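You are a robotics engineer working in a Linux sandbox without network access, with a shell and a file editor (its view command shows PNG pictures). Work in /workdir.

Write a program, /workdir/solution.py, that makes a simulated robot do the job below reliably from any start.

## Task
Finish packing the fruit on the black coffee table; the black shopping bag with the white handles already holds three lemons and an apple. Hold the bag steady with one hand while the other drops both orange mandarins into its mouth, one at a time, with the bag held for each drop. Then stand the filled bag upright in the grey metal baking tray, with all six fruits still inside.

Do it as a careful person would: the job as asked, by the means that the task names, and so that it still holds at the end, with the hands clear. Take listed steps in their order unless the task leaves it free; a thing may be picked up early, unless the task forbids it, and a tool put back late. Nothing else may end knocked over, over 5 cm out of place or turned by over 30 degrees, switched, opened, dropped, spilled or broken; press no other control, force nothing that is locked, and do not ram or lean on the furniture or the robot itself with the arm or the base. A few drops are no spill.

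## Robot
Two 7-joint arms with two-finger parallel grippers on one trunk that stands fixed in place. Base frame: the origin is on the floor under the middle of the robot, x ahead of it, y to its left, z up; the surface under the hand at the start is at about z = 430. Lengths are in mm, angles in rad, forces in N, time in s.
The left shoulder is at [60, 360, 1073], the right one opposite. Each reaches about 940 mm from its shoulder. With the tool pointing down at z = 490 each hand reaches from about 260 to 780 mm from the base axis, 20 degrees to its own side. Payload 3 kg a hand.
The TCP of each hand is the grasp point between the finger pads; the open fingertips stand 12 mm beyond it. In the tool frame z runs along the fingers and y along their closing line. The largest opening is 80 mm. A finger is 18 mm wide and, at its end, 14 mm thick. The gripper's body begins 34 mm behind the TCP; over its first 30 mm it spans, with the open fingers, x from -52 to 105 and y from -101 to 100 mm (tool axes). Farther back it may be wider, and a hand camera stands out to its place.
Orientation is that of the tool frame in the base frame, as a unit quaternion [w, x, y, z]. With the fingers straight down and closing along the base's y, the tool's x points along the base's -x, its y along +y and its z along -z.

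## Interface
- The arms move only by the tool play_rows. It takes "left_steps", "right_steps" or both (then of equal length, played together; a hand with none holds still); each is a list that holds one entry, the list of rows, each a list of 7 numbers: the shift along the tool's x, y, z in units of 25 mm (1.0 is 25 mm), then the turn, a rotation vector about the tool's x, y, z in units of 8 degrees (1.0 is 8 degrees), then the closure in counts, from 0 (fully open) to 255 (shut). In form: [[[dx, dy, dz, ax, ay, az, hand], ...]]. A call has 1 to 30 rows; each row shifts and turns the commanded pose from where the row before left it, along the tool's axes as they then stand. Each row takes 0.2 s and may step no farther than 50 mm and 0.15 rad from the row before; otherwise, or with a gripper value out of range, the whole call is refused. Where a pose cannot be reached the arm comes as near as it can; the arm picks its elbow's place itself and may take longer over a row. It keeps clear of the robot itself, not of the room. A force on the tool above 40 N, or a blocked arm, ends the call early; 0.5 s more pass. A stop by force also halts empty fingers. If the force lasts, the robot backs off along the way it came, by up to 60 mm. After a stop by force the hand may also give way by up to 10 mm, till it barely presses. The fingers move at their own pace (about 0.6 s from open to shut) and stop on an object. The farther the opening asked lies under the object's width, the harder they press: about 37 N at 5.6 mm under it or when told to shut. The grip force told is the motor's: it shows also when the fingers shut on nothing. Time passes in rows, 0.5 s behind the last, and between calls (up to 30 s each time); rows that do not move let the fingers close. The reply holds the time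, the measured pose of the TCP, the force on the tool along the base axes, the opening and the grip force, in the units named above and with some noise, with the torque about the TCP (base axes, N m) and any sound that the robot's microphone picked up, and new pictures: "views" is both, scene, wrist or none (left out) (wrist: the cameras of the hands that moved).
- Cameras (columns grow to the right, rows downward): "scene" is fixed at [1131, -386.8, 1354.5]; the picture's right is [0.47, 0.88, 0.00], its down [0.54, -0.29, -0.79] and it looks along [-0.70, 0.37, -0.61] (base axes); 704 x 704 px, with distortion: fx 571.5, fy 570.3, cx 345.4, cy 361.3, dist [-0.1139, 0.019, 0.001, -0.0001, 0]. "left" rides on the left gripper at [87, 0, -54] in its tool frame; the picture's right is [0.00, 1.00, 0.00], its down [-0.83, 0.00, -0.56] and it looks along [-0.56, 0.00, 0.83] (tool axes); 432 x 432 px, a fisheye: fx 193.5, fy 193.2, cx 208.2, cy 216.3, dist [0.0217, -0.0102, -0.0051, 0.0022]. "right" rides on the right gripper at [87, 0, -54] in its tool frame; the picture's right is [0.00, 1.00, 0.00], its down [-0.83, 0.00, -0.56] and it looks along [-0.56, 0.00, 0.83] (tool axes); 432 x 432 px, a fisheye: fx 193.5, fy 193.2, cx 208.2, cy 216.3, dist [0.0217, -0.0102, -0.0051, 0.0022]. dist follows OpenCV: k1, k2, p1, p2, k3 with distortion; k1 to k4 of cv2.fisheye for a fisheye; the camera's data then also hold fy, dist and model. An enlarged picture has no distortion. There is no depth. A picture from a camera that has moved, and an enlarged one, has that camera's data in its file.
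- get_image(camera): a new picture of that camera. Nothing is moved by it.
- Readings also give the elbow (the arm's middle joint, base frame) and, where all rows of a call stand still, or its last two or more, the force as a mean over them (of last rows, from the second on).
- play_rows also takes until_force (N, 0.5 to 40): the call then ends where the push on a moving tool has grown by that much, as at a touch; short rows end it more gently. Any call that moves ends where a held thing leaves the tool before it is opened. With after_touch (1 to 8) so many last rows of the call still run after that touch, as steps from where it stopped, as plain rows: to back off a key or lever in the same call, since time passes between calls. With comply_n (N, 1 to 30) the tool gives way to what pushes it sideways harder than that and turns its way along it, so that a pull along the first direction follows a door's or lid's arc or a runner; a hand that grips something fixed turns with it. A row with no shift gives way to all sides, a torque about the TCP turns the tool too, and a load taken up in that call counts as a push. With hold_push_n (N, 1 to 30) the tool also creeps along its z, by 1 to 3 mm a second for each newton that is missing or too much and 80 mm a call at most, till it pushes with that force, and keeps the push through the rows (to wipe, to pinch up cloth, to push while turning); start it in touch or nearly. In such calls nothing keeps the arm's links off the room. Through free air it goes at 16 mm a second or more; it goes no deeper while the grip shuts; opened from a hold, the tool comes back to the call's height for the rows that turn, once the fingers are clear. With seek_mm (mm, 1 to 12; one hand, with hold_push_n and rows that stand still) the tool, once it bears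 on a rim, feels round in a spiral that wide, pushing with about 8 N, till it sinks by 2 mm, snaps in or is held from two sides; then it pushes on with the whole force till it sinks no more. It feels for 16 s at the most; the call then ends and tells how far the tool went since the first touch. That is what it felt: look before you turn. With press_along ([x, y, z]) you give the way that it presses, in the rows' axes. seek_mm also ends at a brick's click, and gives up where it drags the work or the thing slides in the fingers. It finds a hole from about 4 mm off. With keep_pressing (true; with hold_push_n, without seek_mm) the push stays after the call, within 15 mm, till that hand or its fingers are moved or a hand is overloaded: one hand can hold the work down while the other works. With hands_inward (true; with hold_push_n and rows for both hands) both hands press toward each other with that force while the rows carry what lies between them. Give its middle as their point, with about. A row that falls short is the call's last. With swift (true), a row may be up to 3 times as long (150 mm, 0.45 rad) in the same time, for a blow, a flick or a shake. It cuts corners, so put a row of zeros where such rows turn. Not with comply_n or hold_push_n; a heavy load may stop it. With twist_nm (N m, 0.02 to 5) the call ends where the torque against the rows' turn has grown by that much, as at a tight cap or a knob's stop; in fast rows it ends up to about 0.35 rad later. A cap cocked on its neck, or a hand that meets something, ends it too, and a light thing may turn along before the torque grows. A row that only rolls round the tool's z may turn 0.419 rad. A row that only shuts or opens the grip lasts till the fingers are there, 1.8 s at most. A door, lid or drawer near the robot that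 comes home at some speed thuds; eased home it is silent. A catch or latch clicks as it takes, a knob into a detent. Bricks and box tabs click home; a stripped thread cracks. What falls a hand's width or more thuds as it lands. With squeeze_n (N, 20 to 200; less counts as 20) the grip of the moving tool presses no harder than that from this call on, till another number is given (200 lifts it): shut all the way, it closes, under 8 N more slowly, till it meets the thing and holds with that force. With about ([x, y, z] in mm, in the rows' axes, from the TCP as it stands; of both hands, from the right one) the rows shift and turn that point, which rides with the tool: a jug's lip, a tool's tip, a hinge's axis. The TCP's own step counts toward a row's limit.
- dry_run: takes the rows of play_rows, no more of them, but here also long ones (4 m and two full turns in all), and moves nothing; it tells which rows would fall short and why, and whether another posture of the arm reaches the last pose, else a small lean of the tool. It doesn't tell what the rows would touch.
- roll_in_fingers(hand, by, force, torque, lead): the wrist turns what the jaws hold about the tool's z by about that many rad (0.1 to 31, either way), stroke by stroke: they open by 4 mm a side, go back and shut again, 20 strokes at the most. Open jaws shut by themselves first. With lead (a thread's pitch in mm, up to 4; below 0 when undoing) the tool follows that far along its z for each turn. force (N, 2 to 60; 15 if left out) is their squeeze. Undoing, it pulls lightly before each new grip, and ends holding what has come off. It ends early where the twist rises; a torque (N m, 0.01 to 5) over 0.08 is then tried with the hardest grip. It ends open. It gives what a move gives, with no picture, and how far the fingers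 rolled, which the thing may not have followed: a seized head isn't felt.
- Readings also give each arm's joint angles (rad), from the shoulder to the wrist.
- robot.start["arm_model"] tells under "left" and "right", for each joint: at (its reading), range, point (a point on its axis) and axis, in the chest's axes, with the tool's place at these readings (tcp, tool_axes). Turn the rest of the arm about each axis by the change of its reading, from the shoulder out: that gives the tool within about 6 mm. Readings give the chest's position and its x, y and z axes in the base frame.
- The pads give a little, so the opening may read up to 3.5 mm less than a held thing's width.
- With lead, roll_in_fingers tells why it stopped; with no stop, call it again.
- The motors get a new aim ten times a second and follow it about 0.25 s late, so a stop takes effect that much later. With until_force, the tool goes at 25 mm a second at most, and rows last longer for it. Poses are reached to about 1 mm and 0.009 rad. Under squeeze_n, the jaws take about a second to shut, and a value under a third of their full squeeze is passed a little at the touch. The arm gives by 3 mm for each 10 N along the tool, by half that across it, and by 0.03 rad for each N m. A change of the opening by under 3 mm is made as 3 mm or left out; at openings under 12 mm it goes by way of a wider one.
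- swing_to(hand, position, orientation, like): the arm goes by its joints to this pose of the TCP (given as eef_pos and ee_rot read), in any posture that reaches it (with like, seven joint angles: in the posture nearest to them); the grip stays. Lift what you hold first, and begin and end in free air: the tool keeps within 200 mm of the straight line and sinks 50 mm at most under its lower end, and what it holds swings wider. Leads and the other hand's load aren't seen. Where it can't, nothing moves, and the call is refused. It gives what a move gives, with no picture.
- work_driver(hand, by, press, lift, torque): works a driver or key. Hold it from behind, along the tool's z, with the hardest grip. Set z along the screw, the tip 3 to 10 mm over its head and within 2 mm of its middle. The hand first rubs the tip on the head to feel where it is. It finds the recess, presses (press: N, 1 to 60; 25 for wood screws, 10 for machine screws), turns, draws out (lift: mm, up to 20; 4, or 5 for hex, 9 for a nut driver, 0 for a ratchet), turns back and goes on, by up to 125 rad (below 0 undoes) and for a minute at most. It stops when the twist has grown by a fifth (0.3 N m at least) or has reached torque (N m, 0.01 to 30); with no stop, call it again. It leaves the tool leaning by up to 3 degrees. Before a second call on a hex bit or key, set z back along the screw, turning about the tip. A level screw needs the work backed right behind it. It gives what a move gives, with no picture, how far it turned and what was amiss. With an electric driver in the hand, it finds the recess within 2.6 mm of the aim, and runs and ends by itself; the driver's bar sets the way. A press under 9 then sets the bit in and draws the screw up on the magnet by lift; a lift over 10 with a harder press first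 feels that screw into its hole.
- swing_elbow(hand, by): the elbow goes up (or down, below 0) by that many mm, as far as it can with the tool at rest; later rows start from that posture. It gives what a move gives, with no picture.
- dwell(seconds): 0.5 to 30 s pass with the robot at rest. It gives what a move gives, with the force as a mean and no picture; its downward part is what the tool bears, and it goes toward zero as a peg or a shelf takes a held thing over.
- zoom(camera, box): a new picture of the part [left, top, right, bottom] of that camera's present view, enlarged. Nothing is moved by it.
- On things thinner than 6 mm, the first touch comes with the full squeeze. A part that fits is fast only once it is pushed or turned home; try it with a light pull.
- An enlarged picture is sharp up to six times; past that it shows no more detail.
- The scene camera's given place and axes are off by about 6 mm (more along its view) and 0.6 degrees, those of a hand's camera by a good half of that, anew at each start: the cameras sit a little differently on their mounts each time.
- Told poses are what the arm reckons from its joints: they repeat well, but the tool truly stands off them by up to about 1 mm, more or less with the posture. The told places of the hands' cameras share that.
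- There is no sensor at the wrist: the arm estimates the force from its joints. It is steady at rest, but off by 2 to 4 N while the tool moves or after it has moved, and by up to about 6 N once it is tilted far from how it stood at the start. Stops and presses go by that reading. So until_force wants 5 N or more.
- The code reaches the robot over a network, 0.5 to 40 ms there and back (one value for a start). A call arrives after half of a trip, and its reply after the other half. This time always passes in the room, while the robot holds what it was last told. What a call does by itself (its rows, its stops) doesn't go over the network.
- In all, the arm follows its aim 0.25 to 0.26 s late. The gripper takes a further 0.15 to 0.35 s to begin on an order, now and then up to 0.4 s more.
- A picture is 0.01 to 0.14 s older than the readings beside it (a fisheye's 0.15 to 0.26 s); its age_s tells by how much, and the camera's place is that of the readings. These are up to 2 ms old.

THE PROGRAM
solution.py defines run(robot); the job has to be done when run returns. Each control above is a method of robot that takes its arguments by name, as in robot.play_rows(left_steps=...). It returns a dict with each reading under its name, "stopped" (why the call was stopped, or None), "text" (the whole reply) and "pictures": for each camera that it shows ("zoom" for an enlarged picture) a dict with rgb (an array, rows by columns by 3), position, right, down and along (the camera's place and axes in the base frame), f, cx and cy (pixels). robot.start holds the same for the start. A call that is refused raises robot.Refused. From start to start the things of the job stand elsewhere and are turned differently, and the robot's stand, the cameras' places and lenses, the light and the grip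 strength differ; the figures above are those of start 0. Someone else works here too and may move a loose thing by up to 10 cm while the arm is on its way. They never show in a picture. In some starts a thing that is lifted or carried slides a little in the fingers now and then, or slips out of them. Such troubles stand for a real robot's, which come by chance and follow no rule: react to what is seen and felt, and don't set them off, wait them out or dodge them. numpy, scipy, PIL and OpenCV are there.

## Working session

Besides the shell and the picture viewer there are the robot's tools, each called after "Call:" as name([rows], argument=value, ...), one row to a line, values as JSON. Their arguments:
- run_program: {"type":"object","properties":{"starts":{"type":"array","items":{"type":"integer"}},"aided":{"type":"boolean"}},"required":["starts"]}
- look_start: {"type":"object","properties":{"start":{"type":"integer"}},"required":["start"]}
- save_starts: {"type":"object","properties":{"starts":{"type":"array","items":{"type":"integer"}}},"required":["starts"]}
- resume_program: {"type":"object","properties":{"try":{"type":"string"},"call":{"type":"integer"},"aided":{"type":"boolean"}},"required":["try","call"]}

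Start 0 reads:
clock: 0.0
left_eef_pos: [596.9, 299.0, 1062.4]
left_ee_rot: [0.0, 0.0, 1.0, 0.0]
left_wrist_force: [0.0, 0.0, 0.0]
left_torque: [0.0, 0.0, 0.0]
left_gripper_width: 80.0
left_grip_force: 0.2
left_joint angles: [0.07, -0.012, 0.044, 2.108, 0.0, 1.047, 0.113]
left_elbow: [138.1, 351.0, 1390.0]
right_eef_pos: [611.4, -332.3, 1035.6]
right_ee_rot: [0.0, 0.0, 1.0, 0.0]
right_wrist_force: [0.0, 0.0, 0.0]
right_torque: [0.0, 0.0, 0.0]
right_gripper_width: 80.0
right_grip_force: 0.0
right_joint angles: [0.084, 0.049, -0.033, 2.103, 0.002, 0.988, 0.049]
right_elbow: [158.0, -355.1, 1385.2]
chest position: [-0.0, -0.1, 1073.0]
chest axes: [[1.0, 0.0, 0.0], [0.0, 1.0, 0.0], [0.0, 0.0, 1.0]]
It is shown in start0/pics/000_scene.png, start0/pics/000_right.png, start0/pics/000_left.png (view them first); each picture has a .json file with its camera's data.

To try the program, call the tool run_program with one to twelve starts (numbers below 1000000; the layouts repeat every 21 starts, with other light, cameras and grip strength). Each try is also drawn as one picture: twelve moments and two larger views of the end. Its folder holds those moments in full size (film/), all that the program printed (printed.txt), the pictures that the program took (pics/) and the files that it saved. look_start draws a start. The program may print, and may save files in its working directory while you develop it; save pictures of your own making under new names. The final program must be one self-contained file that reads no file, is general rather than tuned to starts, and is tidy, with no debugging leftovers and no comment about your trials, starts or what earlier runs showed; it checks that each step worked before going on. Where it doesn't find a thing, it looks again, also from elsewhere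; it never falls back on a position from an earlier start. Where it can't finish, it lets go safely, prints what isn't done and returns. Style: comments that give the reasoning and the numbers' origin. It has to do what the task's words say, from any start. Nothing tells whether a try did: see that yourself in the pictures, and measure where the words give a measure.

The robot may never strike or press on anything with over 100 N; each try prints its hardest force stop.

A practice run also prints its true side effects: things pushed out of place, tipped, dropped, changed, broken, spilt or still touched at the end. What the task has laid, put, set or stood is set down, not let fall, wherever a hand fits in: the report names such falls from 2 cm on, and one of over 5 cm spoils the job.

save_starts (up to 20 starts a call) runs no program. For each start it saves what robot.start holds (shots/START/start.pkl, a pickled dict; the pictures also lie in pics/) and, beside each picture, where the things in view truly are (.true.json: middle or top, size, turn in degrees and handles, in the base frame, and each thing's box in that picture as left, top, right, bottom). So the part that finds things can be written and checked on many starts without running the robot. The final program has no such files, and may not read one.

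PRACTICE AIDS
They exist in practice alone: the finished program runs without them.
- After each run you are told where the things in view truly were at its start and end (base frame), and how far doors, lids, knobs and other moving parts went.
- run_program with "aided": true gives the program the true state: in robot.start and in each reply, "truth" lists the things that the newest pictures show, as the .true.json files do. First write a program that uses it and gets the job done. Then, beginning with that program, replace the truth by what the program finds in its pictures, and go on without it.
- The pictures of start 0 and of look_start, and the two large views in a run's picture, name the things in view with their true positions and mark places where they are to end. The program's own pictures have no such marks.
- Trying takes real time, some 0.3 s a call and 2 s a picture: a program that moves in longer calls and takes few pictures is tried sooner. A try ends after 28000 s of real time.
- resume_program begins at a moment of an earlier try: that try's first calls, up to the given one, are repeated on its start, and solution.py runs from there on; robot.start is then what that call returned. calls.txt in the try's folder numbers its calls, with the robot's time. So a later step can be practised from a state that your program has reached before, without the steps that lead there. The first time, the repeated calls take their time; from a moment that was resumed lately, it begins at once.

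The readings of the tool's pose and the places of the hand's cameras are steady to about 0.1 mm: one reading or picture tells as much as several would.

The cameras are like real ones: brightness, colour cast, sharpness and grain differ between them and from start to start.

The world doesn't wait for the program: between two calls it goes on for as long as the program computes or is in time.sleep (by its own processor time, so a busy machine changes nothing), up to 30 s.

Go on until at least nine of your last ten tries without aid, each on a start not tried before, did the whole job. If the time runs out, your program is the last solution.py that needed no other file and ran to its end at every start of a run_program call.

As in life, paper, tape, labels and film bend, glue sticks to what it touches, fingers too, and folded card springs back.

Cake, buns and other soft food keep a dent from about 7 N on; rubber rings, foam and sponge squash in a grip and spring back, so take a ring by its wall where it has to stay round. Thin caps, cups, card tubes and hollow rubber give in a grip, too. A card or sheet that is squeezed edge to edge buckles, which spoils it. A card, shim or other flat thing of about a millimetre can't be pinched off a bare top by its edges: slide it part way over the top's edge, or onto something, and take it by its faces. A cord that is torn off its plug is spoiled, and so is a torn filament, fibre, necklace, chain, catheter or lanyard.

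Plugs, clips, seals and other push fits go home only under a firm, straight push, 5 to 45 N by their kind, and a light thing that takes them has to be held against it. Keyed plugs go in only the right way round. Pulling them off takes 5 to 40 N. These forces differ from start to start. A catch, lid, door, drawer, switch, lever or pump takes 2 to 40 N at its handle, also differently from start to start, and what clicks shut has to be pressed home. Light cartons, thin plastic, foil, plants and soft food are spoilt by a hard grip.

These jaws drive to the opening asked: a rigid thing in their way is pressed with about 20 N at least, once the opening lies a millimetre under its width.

```bash
cd /workdir; ls -laR . | head -50; cat start0/pics/*.json; nproc; free -g; python3 -V; pip list 2>/dev/null
```

```text
.:
total 16
drwxr-xr-x  4 agent agent 4096 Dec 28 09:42 .
drwxr-xr-x 22 root  root  4096 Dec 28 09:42 ..
drwxr-xr-x  2 agent agent 4096 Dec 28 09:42 pics
drwxr-xr-x  3 agent agent 4096 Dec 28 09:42 start0

./pics:
total 8
drwxr-xr-x 2 agent agent 4096 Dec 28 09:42 .
drwxr-xr-x 4 agent agent 4096 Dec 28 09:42 ..

./start0:
total 12
drwxr-xr-x 3 agent agent 4096 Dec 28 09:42 .
drwxr-xr-x 4 agent agent 4096 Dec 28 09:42 ..
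drwxr-xr-x 2 agent agent 4096 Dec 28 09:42 pics

./start0/pics:
total 1228
drwxr-xr-x 2 agent agent   4096 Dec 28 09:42 .
drwxr-xr-x 3 agent agent   4096 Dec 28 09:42 ..
-rw-r--r-- 1 agent agent    269 Jan  1  1970 000_left.json
-rw-r--r-- 1 agent agent 294748 Jan  1  1970 000_left.png
-rw-r--r-- 1 agent agent    271 Jan  1  1970 000_right.json
-rw-r--r-- 1 agent agent 278294 Jan  1  1970 000_right.png
-rw-r--r-- 1 agent agent    273 Jan  1  1970 000_scene.json
-rw-r--r-- 1 agent agent 659729 Jan  1  1970 000_scene.png
{"position": [509.4, 299.1, 1115.3], "right": [-0.0001, 1.0, 0.0017], "down": [0.8264, -0.0009, 0.563], "along": [0.563, 0.0014, -0.8264], "f": 193.5, "cx": 208.2, "cy": 216.3, "fy": 193.2, "dist": [0.0217, -0.0102, -0.0051, 0.0022], "model": "fisheye", "age_s": 0.186}{"position": [525.5, -331.4, 1089.4], "right": [-0.0001, 1.0, 0.0015], "down": [0.8263, -0.0008, 0.5633], "along": [0.5633, 0.0013, -0.8263], "f": 193.5, "cx": 208.2, "cy": 216.3, "fy": 193.2, "dist": [0.0217, -0.0102, -0.0051, 0.0022], "model": "fisheye", "age_s": 0.16}{"position": [1131.0, -386.8, 1354.5], "right": [0.4711, 0.8821, 0.0], "down": [0.5384, -0.2876, -0.7921], "along": [-0.6987, 0.3732, -0.6104], "f": 571.5, "cx": 345.4, "cy": 361.3, "fy": 570.3, "dist": [-0.1139, 0.019, 0.001, -0.0001, 0], "model": "radial", "age_s": 0.09}2
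               total        used        free      shared  buff/cache   available
Mem:               3           0           3           0           0           3
Swap:              0           0           0
Python 3.13.15
```

View /workdir/start0/pics/000_scene.png

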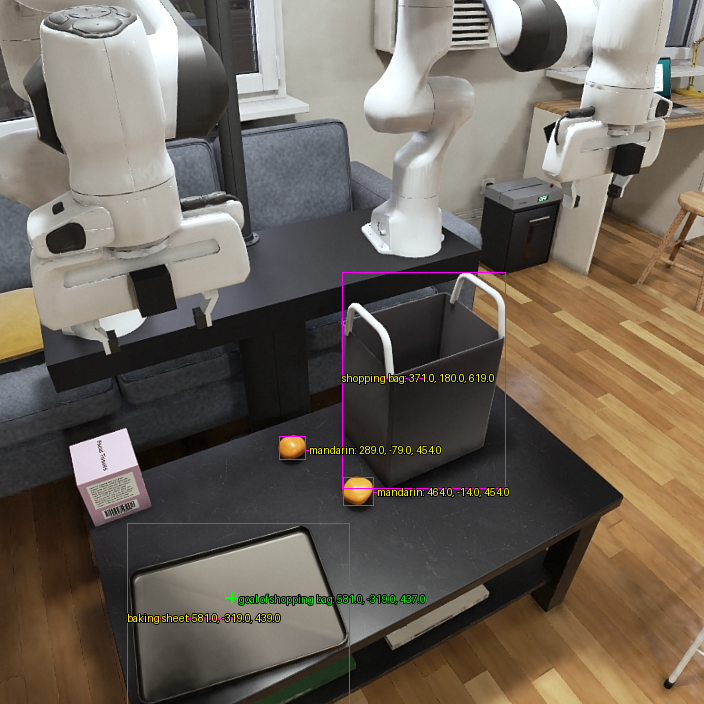

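View /workdir/start0/pics/000_right.png

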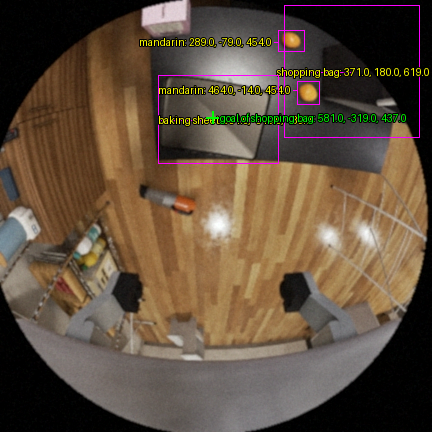

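View /workdir/start0/pics/000_left.png

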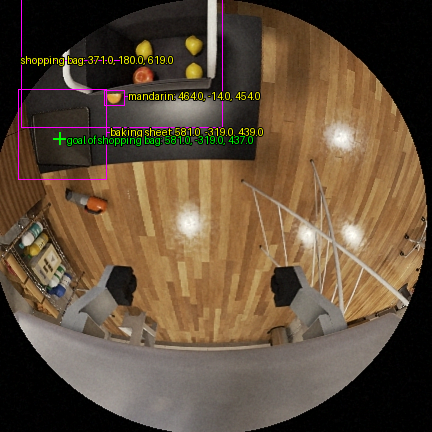

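Call:
save_starts(starts=[0,1,2,3,4,5,6,7,8,9,10,11,12,13,14,15,16,17,18,19])

```text
shots/0: start.pkl, pics/000_scene.true.json, pics/000_right.true.json, pics/000_left.true.json
shots/1: start.pkl, pics/000_scene.true.json, pics/000_right.true.json, pics/000_left.true.json
shots/2: start.pkl, pics/000_scene.true.json, pics/000_right.true.json, pics/000_left.true.json
shots/3: start.pkl, pics/000_scene.true.json, pics/000_right.true.json, pics/000_left.true.json
shots/4: start.pkl, pics/000_scene.true.json, pics/000_right.true.json, pics/000_left.true.json
shots/5: start.pkl, pics/000_scene.true.json, pics/000_right.true.json, pics/000_left.true.json
shots/6: start.pkl, pics/000_scene.true.json, pics/000_right.true.json, pics/000_left.true.json
shots/7: start.pkl, pics/000_scene.true.json, pics/000_right.true.json, pics/000_left.true.json
shots/8: start.pkl, pics/000_scene.true.json, pics/000_right.true.json, pics/000_left.true.json
shots/9: start.pkl, pics/000_scene.true.json, pics/000_right.true.json, pics/000_left.true.json
shots/10: start.pkl, pics/000_scene.true.json, pics/000_right.true.json, pics/000_left.true.json
shots/11: start.pkl, pics/000_scene.true.json, pics/000_right.true.json, pics/000_left.true.json
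shots/12: start.pkl, pics/000_scene.true.json, pics/000_right.true.json, pics/000_left.true.json
shots/13: start.pkl, pics/000_scene.true.json, pics/000_right.true.json, pics/000_left.true.json
shots/14: start.pkl, pics/000_scene.true.json, pics/000_right.true.json, pics/000_left.true.json
shots/15: start.pkl, pics/000_scene.true.json, pics/000_right.true.json, pics/000_left.true.json
shots/16: start.pkl, pics/000_scene.true.json, pics/000_right.true.json, pics/000_left.true.json
shots/17: start.pkl, pics/000_scene.true.json, pics/000_right.true.json, pics/000_left.true.json
shots/18: start.pkl, pics/000_scene.true.json, pics/000_right.true.json, pics/000_left.true.json
shots/19: start.pkl, pics/000_scene.true.json, pics/000_right.true.json, pics/000_left.true.json
```

Call:
save_starts(starts=[20,21,22,23,24,25,26,27,28,29,30,31,32,33,34,35,36,37,38,39])

```text
shots/20: start.pkl, pics/000_scene.true.json, pics/000_right.true.json, pics/000_left.true.json
shots/21: start.pkl, pics/000_scene.true.json, pics/000_right.true.json, pics/000_left.true.json
shots/22: start.pkl, pics/000_scene.true.json, pics/000_right.true.json, pics/000_left.true.json
shots/23: start.pkl, pics/000_scene.true.json, pics/000_right.true.json, pics/000_left.true.json
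shots/24: start.pkl, pics/000_scene.true.json, pics/000_right.true.json, pics/000_left.true.json
shots/25: start.pkl, pics/000_scene.true.json, pics/000_right.true.json, pics/000_left.true.json
shots/26: start.pkl, pics/000_scene.true.json, pics/000_right.true.json, pics/000_left.true.json
shots/27: start.pkl, pics/000_scene.true.json, pics/000_right.true.json, pics/000_left.true.json
shots/28: start.pkl, pics/000_scene.true.json, pics/000_right.true.json, pics/000_left.true.json
shots/29: start.pkl, pics/000_scene.true.json, pics/000_right.true.json, pics/000_left.true.json
shots/30: start.pkl, pics/000_scene.true.json, pics/000_right.true.json, pics/000_left.true.json
shots/31: start.pkl, pics/000_scene.true.json, pics/000_right.true.json, pics/000_left.true.json
shots/32: start.pkl, pics/000_scene.true.json, pics/000_right.true.json, pics/000_left.true.json
shots/33: start.pkl, pics/000_scene.true.json, pics/000_right.true.json, pics/000_left.true.json
shots/34: start.pkl, pics/000_scene.true.json, pics/000_right.true.json, pics/000_left.true.json
shots/35: start.pkl, pics/000_scene.true.json, pics/000_right.true.json, pics/000_left.true.json
shots/36: start.pkl, pics/000_scene.true.json, pics/000_right.true.json, pics/000_left.true.json
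shots/37: start.pkl, pics/000_scene.true.json, pics/000_right.true.json, pics/000_left.true.json
shots/38: start.pkl, pics/000_scene.true.json, pics/000_right.true.json, pics/000_left.true.json
shots/39: start.pkl, pics/000_scene.true.json, pics/000_right.true.json, pics/000_left.true.json
```

```bash
cd /workdir; ls -R shots/0; cat shots/0/pics/*.true.json; python3 -c "
import pickle
d=pickle.load(open('shots/0/start.pkl','rb'))
for k,v in d.items():
    if k=='pictures':
        for c,p in v.items(): print(c,{a:(b if a!='rgb' else b.shape) for a,b in p.items()})
    else: print(k,repr(v))
"; python3 -c "import cv2,scipy,numpy;print(cv2.__version__,scipy.__version__,numpy.__version__)"; python3 -c "import matplotlib"
```

```text
shots/0:
pics
start.pkl

shots/0/pics:
000_left.json
000_left.png
000_left.true.json
000_right.json
000_right.png
000_right.true.json
000_scene.json
000_scene.png
000_scene.true.json
{"time_s": 0.0, "things": [{"name": "shopping bag", "centre": [371.0, 180.0, 619.0], "size": [200.0, 270.0, 379.0], "yaw": 0.0, "tilt": 0, "foot_top_z": [430.0, 809.0], "box": [21, -4, 222, 127]}, {"name": "mandarin", "centre": [464.0, -14.0, 454.0], "size": [60.0, 57.0, 48.0], "yaw": 3.0, "tilt": 0, "foot_top_z": [430.0, 478.0], "box": [104, 90, 124, 105]}, {"name": "mandarin", "centre": [289.0, -79.0, 454.0], "size": [60.0, 57.0, 48.0], "yaw": -33.0, "tilt": 0, "foot_top_z": [430.0, 478.0]}, {"name": "baking sheet", "centre": [581.0, -319.0, 439.0], "size": [340.0, 250.0, 18.0], "yaw": 81.0, "tilt": 0, "foot_top_z": [430.0, 448.0], "box": [18, 89, 106, 179]}]}{"time_s": 0.0, "things": [{"name": "shopping bag", "centre": [371.0, 180.0, 619.0], "size": [200.0, 270.0, 379.0], "yaw": 0.0, "tilt": 0, "foot_top_z": [430.0, 809.0], "box": [284, 5, 419, 137]}, {"name":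 "mandarin", "centre": [464.0, -14.0, 454.0], "size": [60.0, 57.0, 48.0], "yaw": 3.0, "tilt": 0, "foot_top_z": [430.0, 478.0], "box": [297, 81, 319, 104]}, {"name": "mandarin", "centre": [289.0, -79.0, 454.0], "size": [60.0, 57.0, 48.0], "yaw": -33.0, "tilt": 0, "foot_top_z": [430.0, 478.0], "box": [278, 30, 304, 51]}, {"name": "baking sheet", "centre": [581.0, -319.0, 439.0], "size": [340.0, 250.0, 18.0], "yaw": 81.0, "tilt": 0, "foot_top_z": [430.0, 448.0], "box": [158, 75, 278, 163]}]}{"time_s": 0.0, "things": [{"name": "shopping bag", "centre": [371.0, 180.0, 619.0], "size": [200.0, 270.0, 379.0], "yaw": 0.0, "tilt": 0, "foot_top_z": [430.0, 809.0], "box": [342, 272, 505, 488]}, {"name": "mandarin", "centre": [464.0, -14.0, 454.0], "size": [60.0, 57.0, 48.0], "yaw": 3.0, "tilt": 0, "foot_top_z": [430.0, 478.0], "box": [343, 477, 373, 505]}, {"name": "mandarin", "centre": [289.0, -79.0, 454.0], "size": [60.0, 57.0, 48.0], "yaw": -33.0, "tilt": 0, "foot_top_z": [430.0, 478.0], "box": [279, 436, 305, 459]}, {"name": "baking sheet", "centre": [581.0, -319.0, 439.0], "size": [340.0, 250.0, 18.0], "yaw": 81.0, "tilt": 0, "foot_top_z": [430.0, 448.0], "box": [127, 523, 349, 712]}]}stopped None
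text 'clock: 0.0\nleft_eef_pos: [596.9, 299.0, 1062.4]\nleft_ee_rot: [0.0, 0.0, 1.0, 0.0]\nleft_wrist_force: [0.0, 0.0, 0.0]\nleft_torque: [0.0, 0.0, 0.0]\nleft_gripper_width: 80.0\nleft_grip_force: 0.2\nleft_joint angles: [0.07, -0.012, 0.044, 2.108, 0.0, 1.047, 0.113]\nleft_elbow: [138.1, 351.0, 1390.0]\nright_eef_pos: [611.4, -332.3, 1035.6]\nright_ee_rot: [0.0, 0.0, 1.0, 0.0]\nright_wrist_force: [0.0, 0.0, 0.0]\nright_torque: [0.0, 0.0, 0.0]\nright_gripper_width: 80.0\nright_grip_force: 0.0\nright_joint angles: [0.084, 0.049, -0.033, 2.103, 0.002, 0.988, 0.049]\nright_elbow: [158.0, -355.1, 1385.2]\nchest position: [-0.0, -0.1, 1073.0]\nchest axes: [[1.0, 0.0, 0.0], [0.0, 1.0, 0.0], [0.0, 0.0, 1.0]]'
clock 0.0
left_eef_pos [596.9, 299.0, 1062.4]
left_ee_rot [0.0, 0.0, 1.0, 0.0]
left_wrist_force [0.0, 0.0, 0.0]
left_torque [0.0, 0.0, 0.0]
left_gripper_width 80.0
left_grip_force 0.2
left_joint angles [0.07, -0.012, 0.044, 2.108, 0.0, 1.047, 0.113]
left_elbow [138.1, 351.0, 1390.0]
right_eef_pos [611.4, -332.3, 1035.6]
right_ee_rot [0.0, 0.0, 1.0, 0.0]
right_wrist_force [0.0, 0.0, 0.0]
right_torque [0.0, 0.0, 0.0]
right_gripper_width 80.0
right_grip_force 0.0
right_joint angles [0.084, 0.049, -0.033, 2.103, 0.002, 0.988, 0.049]
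right_elbow [158.0, -355.1, 1385.2]
chest position [-0.0, -0.1, 1073.0]
chest axes [[1.0, 0.0, 0.0], [0.0, 1.0, 0.0], [0.0, 0.0, 1.0]]
scene {'position': array([1131. , -386.8, 1354.5]), 'right': array([0.4711, 0.8821, 0.    ]), 'down': array([ 0.5384, -0.2876, -0.7921]), 'along': array([-0.6987,  0.3732, -0.6104]), 'f': 571.5, 'cx': 345.4, 'cy': 361.3, 'fy': 570.3, 'dist': array([-1.139e-01,  1.900e-02,  1.000e-03, -1.000e-04,  0.000e+00]), 'model': 'radial', 'age_s': 0.09, 'rgb': (704, 704, 3)}
right {'position': array([ 525.5, -331.4, 1089.4]), 'right': array([-1.0e-04,  1.0e+00,  1.5e-03]), 'down': array([ 8.263e-01, -8.000e-04,  5.633e-01]), 'along': array([ 0.5633,  0.0013, -0.8263]), 'f': 193.5, 'cx': 208.2, 'cy': 216.3, 'fy': 193.2, 'dist': array([ 0.0217, -0.0102, -0.0051,  0.0022]), 'model': 'fisheye', 'age_s': 0.16, 'rgb': (432, 432, 3)}
left {'position': array([ 509.4,  299.1, 1115.3]), 'right': array([-1.0e-04,  1.0e+00,  1.7e-03]), 'down': array([ 0.8264, -0.0009,  0.563 ]), 'along': array([ 0.563 ,  0.0014, -0.8264]), 'f': 193.5, 'cx': 208.2, 'cy': 216.3, 'fy': 193.2, 'dist': array([ 0.0217, -0.0102, -0.0051,  0.0022]), 'model': 'fisheye', 'age_s': 0.186, 'rgb': (432, 432, 3)}
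arm_model {'left': {'at': [0.06999, -0.01292, 0.04311, 2.10783, 0.00052, 1.0465, 0.11275], 'range': [[-2.86234, 2.86234], [-1.72788, 1.72788], [-2.86234, 2.86234], [0.10472, 3.03687], [-2.86234, 2.86234], [-0.57596, 3.12414], [-3.64774, 2.07694]], 'point': [[60.0, 360.0, 0.0], [60.0, 360.0, 0.0], [55.9, 360.3, 316.0], [137.9, 351.0, 317.0], [509.3, 308.9, 196.3], [509.3, 308.9, 196.3], [596.7, 299.0, 89.3]], 'axis': [[0.0, 0.0, -1.0], [0.0699, 0.9976, 0.0], [0.0129, -0.0009, -0.9999], [0.1128, 0.9936, 0.0006], [-0.8603, 0.0974, 0.5004], [0.1125, 0.9937, 0.0001], [-0.0002, -0.0001, 1.0]], 'slides': [False, False, False, False, False, False, False], 'tcp': [596.8, 299.0, -10.7], 'tool_axes': [[-1.0, -0.0001, -0.0002], [-0.0001, 1.0, 0.0001], [0.0002, 0.0001, -1.0]]}, 'right': {'at': [0.08308, 0.04887, -0.03334, 2.10382, 0.00175, 0.98873, 0.04869], 'range': [[-2.86234, 2.86234], [-1.72788, 1.72788], [-2.86234, 2.86234], [0.10472, 3.03687], [-2.86234, 2.86234], [-0.57596, 3.12414], [-3.64774, 2.07694]], 'point': [[60.0, -360.0, 0.0], [60.0, -360.0, 0.0], [75.4, -358.7, 315.6], [157.7, -354.6, 311.6], [523.4, -336.6, 169.4], [523.4, -336.6, 169.4], [611.3, -332.3, 62.5]], 'axis': [[0.0, 0.0, 1.0], [-0.083, 0.9966, 0.0], [0.0487, 0.0041, 0.9988], [-0.0498, 0.9988, -0.0016], [0.8344, 0.0407, -0.5497], [-0.0488, 0.9988, -0.0001], [0.0002, -0.0001, -1.0]], 'slides': [False, False, False, False, False, False, False], 'tcp': [611.3, -332.3, -37.5], 'tool_axes': [[-1.0, -0.0002, -0.0002], [-0.0002, 1.0, -0.0001], [0.0002, -0.0001, -1.0]]}}
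4.12.0 1.16.1 2.3.5Traceback (most recent call last):
  File "<string>", line 1, in <module>
    import matplotlib
ModuleNotFoundError: No module named 'matplotlib'
```

```bash
cd /workdir; mkdir -p dev; cat > dev/summ.py <<'E'
import pickle,json,glob,numpy as np
from PIL import Image,ImageDraw
for s in range(40):
    d=pickle.load(open(f'shots/{s}/start.pkl','rb'))
    th={}
    for c in ['scene','left','right']:
        for t in json.load(open(f'shots/{s}/pics/000_{c}.true.json'))['things']:
            th.setdefault((t['name'],tuple(t['centre'])),t)
    print(s,'L',d['left_eef_pos'],'R',d['right_eef_pos'],'chest',d['chest position'],d['chest axes'][0],'cam',d['pictures']['scene']['position'])
    for k,t in sorted(th.items()): print('    ',t['name'],t['centre'],t['size'],t['yaw'],t['foot_top_z'])
for g in range(4):
    im=Image.new('RGB',(528*3,528*2))
    for i in range(6):
        s=g*6+i
        a=Image.open(f'shots/{s}/pics/000_scene.png').resize((528,528))
        ImageDraw.Draw(a).text((5,5),str(s),fill='red',font_size=24)
        im.paste(a,(528*(i%3),528*(i//3)))
    im.save(f'dev/m{g}.png')
E
python3 dev/summ.py
```

```text
0 L [596.9, 299.0, 1062.4] R [611.4, -332.3, 1035.6] chest [-0.0, -0.1, 1073.0] [1.0, 0.0, 0.0] cam [1131.  -386.8 1354.5]
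     baking sheet [581.0, -319.0, 439.0] [340.0, 250.0, 18.0] 81.0 [430.0, 448.0]
     mandarin [289.0, -79.0, 454.0] [60.0, 57.0, 48.0] -33.0 [430.0, 478.0]
     mandarin [464.0, -14.0, 454.0] [60.0, 57.0, 48.0] 3.0 [430.0, 478.0]
     shopping bag [371.0, 180.0, 619.0] [200.0, 270.0, 379.0] 0.0 [430.0, 809.0]
1 L [601.2, 263.8, 1086.7] R [512.6, -261.6, 1035.0] chest [-0.1, 0.2, 1073.0] [1.0, 0.0, 0.0] cam [1196.1 -111.3 1441.8]
     baking sheet [603.0, -350.0, 439.0] [340.0, 250.0, 18.0] 97.0 [430.0, 448.0]
     mandarin [413.0, -24.0, 454.0] [60.0, 57.0, 48.0] 95.0 [430.0, 478.0]
     mandarin [529.0, -72.0, 454.0] [60.0, 57.0, 48.0] 129.0 [430.0, 478.0]
     shopping bag [499.0, 180.0, 619.0] [200.0, 270.0, 379.0] 0.0 [430.0, 809.0]
2 L [545.3, 342.0, 1100.0] R [520.0, -133.1, 1078.9] chest [-0.0, -0.1, 1072.9] [1.0, 0.0, 0.0] cam [1065.9 -200.5 1546.8]
     baking sheet [629.0, -242.0, 439.0] [340.0, 250.0, 18.0] -97.0 [430.0, 448.0]
     mandarin [401.0, 90.0, 454.0] [60.0, 57.0, 48.0] -95.0 [430.0, 478.0]
     mandarin [590.0, 87.0, 454.0] [60.0, 57.0, 48.0] 142.0 [430.0, 478.0]
     shopping bag [440.0, 283.0, 619.0] [200.0, 270.0, 379.0] 0.0 [430.0, 809.0]
3 L [566.3, 300.3, 1025.2] R [635.8, -197.9, 1023.8] chest [-0.0, 0.1, 1072.9] [1.0, 0.0, 0.0] cam [ 970.9   74.1 1524. ]
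     baking sheet [541.0, -260.0, 439.0] [340.0, 250.0, 18.0] 90.0 [430.0, 448.0]
     mandarin [348.0, -38.0, 454.0] [60.0, 57.0, 48.0] -66.0 [430.0, 478.0]
     mandarin [585.0, -31.0, 454.0] [60.0, 57.0, 48.0] -10.0 [430.0, 478.0]
     shopping bag [491.0, 180.0, 619.0] [200.0, 270.0, 379.0] 0.0 [430.0, 809.0]
4 L [503.3, 154.7, 1085.2] R [577.3, -351.6, 1111.0] chest [-0.1, -0.0, 1073.1] [1.0, 0.0, 0.0] cam [1251.5 -271.3 1244.5]
     baking sheet [445.0, -297.0, 439.0] [340.0, 250.0, 18.0] -1.0 [430.0, 448.0]
     mandarin [496.0, -81.0, 454.0] [60.0, 57.0, 48.0] 138.0 [430.0, 478.0]
     mandarin [631.0, -81.0, 454.0] [60.0, 57.0, 48.0] 61.0 [430.0, 478.0]
     shopping bag [472.0, 130.0, 619.0] [200.0, 270.0, 379.0] 0.0 [430.0, 809.0]
5 L [472.1, 388.0, 1064.4] R [556.4, -114.8, 1061.5] chest [-0.0, -0.1, 1073.1] [1.0, 0.0, 0.0] cam [1153.2  711.8 1727.2]
     baking sheet [583.0, -251.0, 439.0] [340.0, 250.0, 18.0] -23.0 [430.0, 448.0]
     mandarin [383.0, 22.0, 454.0] [60.0, 57.0, 48.0] 66.0 [430.0, 478.0]
     mandarin [528.0, 67.0, 454.0] [60.0, 57.0, 48.0] 162.0 [430.0, 478.0]
     shopping bag [440.0, 318.0, 619.0] [200.0, 270.0, 379.0] 0.0 [430.0, 809.0]
6 L [519.8, 413.6, 1069.7] R [480.4, -68.6, 1041.9] chest [-0.0, -0.1, 1073.0] [1.0, 0.0, 0.0] cam [ 897.9 -223.7 1548.6]
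     baking sheet [574.0, -137.0, 439.0] [340.0, 250.0, 18.0] 174.0 [430.0, 448.0]
     mandarin [359.0, 94.0, 454.0] [60.0, 57.0, 48.0] -18.0 [430.0, 478.0]
     mandarin [580.0, 54.0, 454.0] [60.0, 57.0, 48.0] 0.0 [430.0, 478.0]
     shopping bag [440.0, 294.0, 619.0] [200.0, 270.0, 379.0] 0.0 [430.0, 809.0]
7 L [458.2, 441.8, 1103.1] R [481.1, -60.9, 1032.9] chest [-0.1, 0.1, 1072.9] [1.0, 0.0, 0.0] cam [1003.4 -287.5 1584.6]
     baking sheet [578.0, -284.0, 439.0] [340.0, 250.0, 18.0] -82.0 [430.0, 448.0]
     mandarin [385.0, 116.0, 454.0] [60.0, 57.0, 48.0] -153.0 [430.0, 478.0]
     mandarin [598.0, 227.0, 454.0] [60.0, 57.0, 48.0] -176.0 [430.0, 478.0]
     shopping bag [440.0, 314.0, 619.0] [200.0, 270.0, 379.0] 0.0 [430.0, 809.0]
8 L [331.9, 51.2, 1118.2] R [532.3, -411.3, 1022.2] chest [-0.1, -0.0, 1073.1] [1.0, -0.0004, 0.0] cam [1222.7  193.6 1523.1]
     baking sheet [587.0, 251.0, 439.0] [340.0, 250.0, 18.0] -84.0 [430.0, 448.0]
     mandarin [522.0, -185.0, 454.0] [60.0, 57.0, 48.0] 140.0 [430.0, 478.0]
     mandarin [605.0, -89.0, 454.0] [60.0, 57.0, 48.0] 91.0 [430.0, 478.0]
     shopping bag [691.0, -280.0, 619.0] [200.0, 270.0, 379.0] 180.0 [430.0, 809.0]
9 L [466.8, 276.8, 1082.2] R [545.8, -179.1, 1071.3] chest [0.1, 0.1, 1073.0] [1.0, 0.0, 0.0] cam [1272.6 -531.7 1649. ]
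     baking sheet [536.0, -210.0, 439.0] [340.0, 250.0, 18.0] 90.0 [430.0, 448.0]
     mandarin [527.0, 30.0, 454.0] [60.0, 57.0, 48.0] -68.0 [430.0, 478.0]
     mandarin [616.0, 21.0, 454.0] [60.0, 57.0, 48.0] 166.0 [430.0, 478.0]
     shopping bag [486.0, 230.0, 619.0] [200.0, 270.0, 379.0] 0.0 [430.0, 809.0]
10 L [464.1, 336.9, 1113.6] R [545.8, -91.8, 1103.4] chest [0.0, 0.0, 1073.1] [1.0, 0.0, 0.0] cam [ 329.5 -884.8 1366.1]
     baking sheet [527.0, -328.0, 439.0] [340.0, 250.0, 18.0] -96.0 [430.0, 448.0]
     mandarin [377.0, 121.0, 454.0] [60.0, 57.0, 48.0] -22.0 [430.0, 478.0]
     mandarin [600.0, 19.0, 454.0] [60.0, 57.0, 48.0] 15.0 [430.0, 478.0]
     shopping bag [440.0, 330.0, 619.0] [200.0, 270.0, 379.0] 0.0 [430.0, 809.0]
11 L [485.3, 186.9, 1087.8] R [618.3, -195.3, 1040.4] chest [0.1, -0.3, 1073.3] [1.0, 0.0, 0.0] cam [ 986.1 -138.4 1556.7]
     baking sheet [554.0, -260.0, 439.0] [340.0, 250.0, 18.0] 90.0 [430.0, 448.0]
     mandarin [436.0, -23.0, 454.0] [60.0, 57.0, 48.0] 156.0 [430.0, 478.0]
     mandarin [644.0, -60.0, 454.0] [60.0, 57.0, 48.0] 0.0 [430.0, 478.0]
     shopping bag [504.0, 180.0, 619.0] [200.0, 270.0, 379.0] 0.0 [430.0, 809.0]
12 L [620.8, 303.0, 1110.5] R [509.8, -189.0, 1032.4] chest [-0.3, -0.1, 1073.2] [1.0, 0.0, 0.0] cam [1192.2  113.1 1358.4]
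     baking sheet [568.0, -295.0, 439.0] [340.0, 250.0, 18.0] 6.0 [430.0, 448.0]
     mandarin [343.0, 23.0, 454.0] [60.0, 57.0, 48.0] 52.0 [430.0, 478.0]
     mandarin [557.0, -32.0, 454.0] [60.0, 57.0, 48.0] 23.0 [430.0, 478.0]
     shopping bag [440.0, 224.0, 619.0] [200.0, 270.0, 379.0] 0.0 [430.0, 809.0]
13 L [575.1, 260.1, 1117.9] R [600.5, -245.5, 1052.0] chest [0.1, -0.1, 1073.2] [1.0, 0.0, 0.0] cam [ 252.4 -770.1 1392.7]
     baking sheet [457.0, -258.0, 439.0] [340.0, 250.0, 18.0] 9.0 [430.0, 448.0]
     mandarin [370.0, 36.0, 454.0] [60.0, 57.0, 48.0] 0.0 [430.0, 478.0]
     mandarin [544.0, -25.0, 454.0] [60.0, 57.0, 48.0] 64.0 [430.0, 478.0]
     shopping bag [333.0, 230.0, 619.0] [200.0, 270.0, 379.0] 0.0 [430.0, 809.0]
14 L [442.1, 312.7, 1090.3] R [581.2, -148.7, 1129.4] chest [0.1, 0.1, 1073.1] [1.0, 0.0, 0.0] cam [1020.8  174.8 1585.6]
     baking sheet [586.0, -207.0, 439.0] [340.0, 250.0, 18.0] 75.0 [430.0, 448.0]
     mandarin [433.0, 78.0, 454.0] [60.0, 57.0, 48.0] -122.0 [430.0, 478.0]
     mandarin [612.0, 47.0, 454.0] [60.0, 57.0, 48.0] 17.0 [430.0, 478.0]
     shopping bag [440.0, 289.0, 619.0] [200.0, 270.0, 379.0] 0.0 [430.0, 809.0]
15 L [479.7, 394.8, 1036.4] R [555.7, -110.1, 1090.9] chest [-0.1, 0.1, 1072.9] [1.0, 0.0, 0.0] cam [ 857.1 -570.5 1401.7]
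     baking sheet [607.0, -213.0, 439.0] [340.0, 250.0, 18.0] 2.0 [430.0, 448.0]
     mandarin [346.0, 92.0, 454.0] [60.0, 57.0, 48.0] 54.0 [430.0, 478.0]
     mandarin [586.0, 106.0, 454.0] [60.0, 57.0, 48.0] -6.0 [430.0, 478.0]
     shopping bag [440.0, 299.0, 619.0] [200.0, 270.0, 379.0] 0.0 [430.0, 809.0]
16 L [607.4, 279.9, 1128.1] R [461.7, -255.0, 1049.5] chest [0.0, -0.0, 1073.0] [1.0, 0.0, 0.0] cam [1056.3  -19.4 1561.1]
     baking sheet [532.0, -310.0, 439.0] [340.0, 250.0, 18.0] 90.0 [430.0, 448.0]
     mandarin [507.0, -72.0, 454.0] [60.0, 57.0, 48.0] -142.0 [430.0, 478.0]
     mandarin [671.0, -60.0, 454.0] [60.0, 57.0, 48.0] 138.0 [430.0, 478.0]
     shopping bag [482.0, 130.0, 619.0] [200.0, 270.0, 379.0] 0.0 [430.0, 809.0]
17 L [618.2, 317.0, 1079.4] R [511.8, -272.9, 1028.4] chest [0.0, 0.1, 1073.2] [1.0, 0.0, 0.0] cam [1036.9 -654.8 1850. ]
     baking sheet [529.0, -365.0, 439.0] [340.0, 250.0, 18.0] 15.0 [430.0, 448.0]
     mandarin [353.0, -29.0, 454.0] [60.0, 57.0, 48.0] -109.0 [430.0, 478.0]
     mandarin [588.0, 19.0, 454.0] [60.0, 57.0, 48.0] -173.0 [430.0, 478.0]
     shopping bag [395.0, 180.0, 619.0] [200.0, 270.0, 379.0] 0.0 [430.0, 809.0]
18 L [485.4, 275.9, 1073.7] R [489.2, -175.8, 1105.2] chest [-0.1, -0.2, 1073.1] [1.0, 0.0, 0.0] cam [ 314.7 -828.8 1403.1]
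     baking sheet [505.0, -318.0, 439.0] [340.0, 250.0, 18.0] 12.0 [430.0, 448.0]
     mandarin [301.0, 41.0, 454.0] [60.0, 57.0, 48.0] 51.0 [430.0, 478.0]
     mandarin [484.0, 36.0, 454.0] [60.0, 57.0, 48.0] -155.0 [430.0, 478.0]
     shopping bag [356.0, 230.0, 619.0] [200.0, 270.0, 379.0] 0.0 [430.0, 809.0]
19 L [523.8, 183.5, 1062.6] R [546.2, -207.7, 1102.5] chest [0.0, 0.0, 1072.9] [1.0, 0.0, 0.0] cam [ 992.3 -571.7 1505.3]
     baking sheet [565.0, -360.0, 439.0] [340.0, 250.0, 18.0] 54.0 [430.0, 448.0]
     mandarin [359.0, -29.0, 454.0] [60.0, 57.0, 48.0] 54.0 [430.0, 478.0]
     mandarin [546.0, 15.0, 454.0] [60.0, 57.0, 48.0] -96.0 [430.0, 478.0]
     shopping bag [399.0, 180.0, 619.0] [200.0, 270.0, 379.0] 0.0 [430.0, 809.0]
20 L [526.3, 358.1, 1051.1] R [609.9, -159.0, 1129.7] chest [0.0, -0.2, 1072.9] [1.0, 0.0, 0.0] cam [ 937.6 -401.8 1425.4]
     baking sheet [490.0, -197.0, 439.0] [340.0, 250.0, 18.0] 90.0 [430.0, 448.0]
     mandarin [357.0, 57.0, 454.0] [60.0, 57.0, 48.0] 11.0 [430.0, 478.0]
     mandarin [541.0, 54.0, 454.0] [60.0, 57.0, 48.0] 94.0 [430.0, 478.0]
     shopping bag [440.0, 243.0, 619.0] [200.0, 270.0, 379.0] 0.0 [430.0, 809.0]
21 L [630.5, 192.3, 1091.5] R [541.6, -295.0, 1099.3] chest [0.1, 0.0, 1073.1] [1.0, 0.0, 0.0] cam [ 946.2  -22.9 1589.7]
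     baking sheet [581.0, -319.0, 439.0] [340.0, 250.0, 18.0] 81.0 [430.0, 448.0]
     mandarin [289.0, -79.0, 454.0] [60.0, 57.0, 48.0] -33.0 [430.0, 478.0]
     mandarin [464.0, -14.0, 454.0] [60.0, 57.0, 48.0] 3.0 [430.0, 478.0]
     shopping bag [371.0, 180.0, 619.0] [200.0, 270.0, 379.0] 0.0 [430.0, 809.0]
22 L [606.4, 254.9, 1123.3] R [501.5, -282.6, 1125.9] chest [-0.2, 0.3, 1073.1] [1.0, 0.0, 0.0] cam [1277.2 -330.5 1822.9]
     baking sheet [603.0, -350.0, 439.0] [340.0, 250.0, 18.0] 97.0 [430.0, 448.0]
     mandarin [413.0, -24.0, 454.0] [60.0, 57.0, 48.0] 95.0 [430.0, 478.0]
     mandarin [529.0, -72.0, 454.0] [60.0, 57.0, 48.0] 129.0 [430.0, 478.0]
     shopping bag [499.0, 180.0, 619.0] [200.0, 270.0, 379.0] 0.0 [430.0, 809.0]
23 L [495.3, 352.5, 1111.4] R [623.2, -73.5, 1115.4] chest [-0.0, 0.1, 1072.9] [1.0, 0.0, 0.0] cam [1133.3 -571.3 1798.5]
     baking sheet [629.0, -242.0, 439.0] [340.0, 250.0, 18.0] -97.0 [430.0, 448.0]
     mandarin [401.0, 90.0, 454.0] [60.0, 57.0, 48.0] -95.0 [430.0, 478.0]
     mandarin [590.0, 87.0, 454.0] [60.0, 57.0, 48.0] 142.0 [430.0, 478.0]
     shopping bag [440.0, 283.0, 619.0] [200.0, 270.0, 379.0] 0.0 [430.0, 809.0]
24 L [596.4, 316.9, 1067.8] R [610.1, -291.9, 1129.6] chest [-0.1, 0.0, 1072.9] [1.0, 0.0, 0.0] cam [ 929.3  137.  1549.6]
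     baking sheet [541.0, -260.0, 439.0] [340.0, 250.0, 18.0] 90.0 [430.0, 448.0]
     mandarin [348.0, -38.0, 454.0] [60.0, 57.0, 48.0] -66.0 [430.0, 478.0]
     mandarin [585.0, -31.0, 454.0] [60.0, 57.0, 48.0] -10.0 [430.0, 478.0]
     shopping bag [491.0, 180.0, 619.0] [200.0, 270.0, 379.0] 0.0 [430.0, 809.0]
25 L [536.4, 178.7, 1026.8] R [562.7, -352.6, 1085.7] chest [-0.1, 0.1, 1072.8] [1.0, 0.0, 0.0] cam [ 992.3 -166.4 1559.5]
     baking sheet [445.0, -297.0, 439.0] [340.0, 250.0, 18.0] -1.0 [430.0, 448.0]
     mandarin [496.0, -81.0, 454.0] [60.0, 57.0, 48.0] 138.0 [430.0, 478.0]
     mandarin [631.0, -81.0, 454.0] [60.0, 57.0, 48.0] 61.0 [430.0, 478.0]
     shopping bag [472.0, 130.0, 619.0] [200.0, 270.0, 379.0] 0.0 [430.0, 809.0]
26 L [565.3, 387.4, 1076.3] R [406.3, -58.0, 1080.8] chest [-0.1, 0.1, 1073.0] [1.0, 0.0, 0.0] cam [1009.9  353.2 1565.5]
     baking sheet [583.0, -251.0, 439.0] [340.0, 250.0, 18.0] -23.0 [430.0, 448.0]
     mandarin [383.0, 22.0, 454.0] [60.0, 57.0, 48.0] 66.0 [430.0, 478.0]
     mandarin [528.0, 67.0, 454.0] [60.0, 57.0, 48.0] 162.0 [430.0, 478.0]
     shopping bag [440.0, 318.0, 619.0] [200.0, 270.0, 379.0] 0.0 [430.0, 809.0]
27 L [437.8, 294.0, 1115.4] R [406.9, -53.5, 1070.9] chest [0.1, 0.1, 1073.0] [1.0, 0.0, 0.0] cam [ 769.1 -595.4 1354. ]
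     baking sheet [574.0, -137.0, 439.0] [340.0, 250.0, 18.0] 174.0 [430.0, 448.0]
     mandarin [359.0, 94.0, 454.0] [60.0, 57.0, 48.0] -18.0 [430.0, 478.0]
     mandarin [580.0, 54.0, 454.0] [60.0, 57.0, 48.0] 0.0 [430.0, 478.0]
     shopping bag [440.0, 294.0, 619.0] [200.0, 270.0, 379.0] 0.0 [430.0, 809.0]
28 L [383.1, 366.6, 1020.5] R [660.7, -30.1, 1063.2] chest [-0.1, -0.1, 1073.1] [1.0, 0.0, 0.0] cam [1008.1  246.4 1588. ]
     baking sheet [578.0, -284.0, 439.0] [340.0, 250.0, 18.0] -82.0 [430.0, 448.0]
     mandarin [385.0, 116.0, 454.0] [60.0, 57.0, 48.0] -153.0 [430.0, 478.0]
     mandarin [598.0, 227.0, 454.0] [60.0, 57.0, 48.0] -176.0 [430.0, 478.0]
     shopping bag [440.0, 314.0, 619.0] [200.0, 270.0, 379.0] 0.0 [430.0, 809.0]
29 L [569.7, 140.4, 1089.1] R [539.9, -342.2, 1070.7] chest [0.1, -0.0, 1073.0] [1.0, 0.0, 0.0] cam [1222.6  181.4 1526.1]
     baking sheet [587.0, 251.0, 439.0] [340.0, 250.0, 18.0] -83.0 [430.0, 448.0]
     mandarin [522.0, -185.0, 454.0] [60.0, 57.0, 48.0] 141.0 [430.0, 478.0]
     mandarin [605.0, -89.0, 454.0] [60.0, 57.0, 48.0] 91.0 [430.0, 478.0]
     shopping bag [691.0, -280.0, 619.0] [200.0, 270.0, 379.0] -180.0 [430.0, 809.0]
30 L [532.7, 304.3, 1119.1] R [571.0, -231.5, 1100.4] chest [0.1, 0.1, 1073.0] [1.0, 0.0, 0.0] cam [1002.5  477.7 1391.3]
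     baking sheet [536.0, -210.0, 439.0] [340.0, 250.0, 18.0] 90.0 [430.0, 448.0]
     mandarin [527.0, 30.0, 454.0] [60.0, 57.0, 48.0] -68.0 [430.0, 478.0]
     mandarin [616.0, 21.0, 454.0] [60.0, 57.0, 48.0] 166.0 [430.0, 478.0]
     shopping bag [486.0, 230.0, 619.0] [200.0, 270.0, 379.0] 0.0 [430.0, 809.0]
31 L [453.7, 319.5, 1083.0] R [407.3, -49.9, 1048.9] chest [-0.1, -0.0, 1073.0] [1.0, 0.0, 0.0] cam [1033.9  176.8 1583.5]
     baking sheet [527.0, -328.0, 439.0] [340.0, 250.0, 18.0] -96.0 [430.0, 448.0]
     mandarin [377.0, 121.0, 454.0] [60.0, 57.0, 48.0] -22.0 [430.0, 478.0]
     mandarin [600.0, 19.0, 454.0] [60.0, 57.0, 48.0] 15.0 [430.0, 478.0]
     shopping bag [440.0, 330.0, 619.0] [200.0, 270.0, 379.0] 0.0 [430.0, 809.0]
32 L [614.5, 263.7, 1022.9] R [530.8, -246.7, 1081.1] chest [0.1, -0.1, 1073.0] [1.0, 0.0, 0.0] cam [ 229.3 -818.9 1319.1]
     baking sheet [554.0, -260.0, 439.0] [340.0, 250.0, 18.0] 90.0 [430.0, 448.0]
     mandarin [436.0, -23.0, 454.0] [60.0, 57.0, 48.0] 156.0 [430.0, 478.0]
     mandarin [644.0, -60.0, 454.0] [60.0, 57.0, 48.0] 0.0 [430.0, 478.0]
     shopping bag [504.0, 180.0, 619.0] [200.0, 270.0, 379.0] 0.0 [430.0, 809.0]
33 L [505.1, 299.8, 1113.5] R [526.4, -199.4, 1118.0] chest [-0.1, -0.0, 1073.1] [1.0, 0.0, 0.0] cam [1030.6   93.9 1532.4]
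     baking sheet [568.0, -295.0, 439.0] [340.0, 250.0, 18.0] 6.0 [430.0, 448.0]
     mandarin [343.0, 23.0, 454.0] [60.0, 57.0, 48.0] 52.0 [430.0, 478.0]
     mandarin [557.0, -32.0, 454.0] [60.0, 57.0, 48.0] 23.0 [430.0, 478.0]
     shopping bag [440.0, 224.0, 619.0] [200.0, 270.0, 379.0] 0.0 [430.0, 809.0]
34 L [482.0, 313.6, 1032.0] R [637.6, -144.9, 1104.7] chest [-0.1, -0.1, 1072.9] [1.0, 0.0, 0.0] cam [1143.9 -228.4 1831.3]
     baking sheet [457.0, -258.0, 439.0] [340.0, 250.0, 18.0] 9.0 [430.0, 448.0]
     mandarin [370.0, 36.0, 454.0] [60.0, 57.0, 48.0] 0.0 [430.0, 478.0]
     mandarin [544.0, -25.0, 454.0] [60.0, 57.0, 48.0] 64.0 [430.0, 478.0]
     shopping bag [333.0, 230.0, 619.0] [200.0, 270.0, 379.0] 0.0 [430.0, 809.0]
35 L [460.0, 272.6, 1060.4] R [584.2, -170.2, 1094.6] chest [0.2, -0.2, 1073.1] [1.0, 0.0, 0.0] cam [1011.3  472.7 1464.1]
     baking sheet [586.0, -207.0, 439.0] [340.0, 250.0, 18.0] 75.0 [430.0, 448.0]
     mandarin [433.0, 78.0, 454.0] [60.0, 57.0, 48.0] -122.0 [430.0, 478.0]
     mandarin [612.0, 47.0, 454.0] [60.0, 57.0, 48.0] 17.0 [430.0, 478.0]
     shopping bag [440.0, 289.0, 619.0] [200.0, 270.0, 379.0] 0.0 [430.0, 809.0]
36 L [446.0, 282.3, 1087.3] R [664.4, -113.5, 1067.9] chest [-0.0, 0.0, 1073.1] [1.0, 0.0, 0.0] cam [1018.2 -286.9 1484.6]
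     baking sheet [607.0, -213.0, 439.0] [340.0, 250.0, 18.0] 2.0 [430.0, 448.0]
     mandarin [346.0, 92.0, 454.0] [60.0, 57.0, 48.0] 54.0 [430.0, 478.0]
     mandarin [586.0, 106.0, 454.0] [60.0, 57.0, 48.0] -6.0 [430.0, 478.0]
     shopping bag [440.0, 299.0, 619.0] [200.0, 270.0, 379.0] 0.0 [430.0, 809.0]
37 L [615.7, 248.6, 1112.6] R [504.7, -222.2, 1073.5] chest [-0.0, -0.0, 1072.9] [1.0, 0.0, 0.0] cam [1019.2 -149.5 1570.1]
     baking sheet [532.0, -310.0, 439.0] [340.0, 250.0, 18.0] 90.0 [430.0, 448.0]
     mandarin [507.0, -72.0, 454.0] [60.0, 57.0, 48.0] -142.0 [430.0, 478.0]
     mandarin [671.0, -60.0, 454.0] [60.0, 57.0, 48.0] 138.0 [430.0, 478.0]
     shopping bag [482.0, 130.0, 619.0] [200.0, 270.0, 379.0] 0.0 [430.0, 809.0]
38 L [543.4, 180.0, 1066.6] R [589.0, -277.6, 1053.4] chest [-0.0, -0.0, 1073.2] [1.0, 0.0, 0.0] cam [1109.3 -381.4 1445. ]
     baking sheet [529.0, -365.0, 439.0] [340.0, 250.0, 18.0] 15.0 [430.0, 448.0]
     mandarin [353.0, -29.0, 454.0] [60.0, 57.0, 48.0] -109.0 [430.0, 478.0]
     mandarin [588.0, 19.0, 454.0] [60.0, 57.0, 48.0] -173.0 [430.0, 478.0]
     shopping bag [395.0, 180.0, 619.0] [200.0, 270.0, 379.0] 0.0 [430.0, 809.0]
39 L [572.0, 329.7, 1021.5] R [665.2, -163.2, 1069.1] chest [0.0, 0.1, 1072.8] [1.0, 0.0, 0.0] cam [ 959.4   -1.9 1585.3]
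     baking sheet [505.0, -318.0, 439.0] [340.0, 250.0, 18.0] 12.0 [430.0, 448.0]
     mandarin [301.0, 41.0, 454.0] [60.0, 57.0, 48.0] 51.0 [430.0, 478.0]
     mandarin [484.0, 36.0, 454.0] [60.0, 57.0, 48.0] -155.0 [430.0, 478.0]
     shopping bag [356.0, 230.0, 619.0] [200.0, 270.0, 379.0] 0.0 [430.0, 809.0]
```

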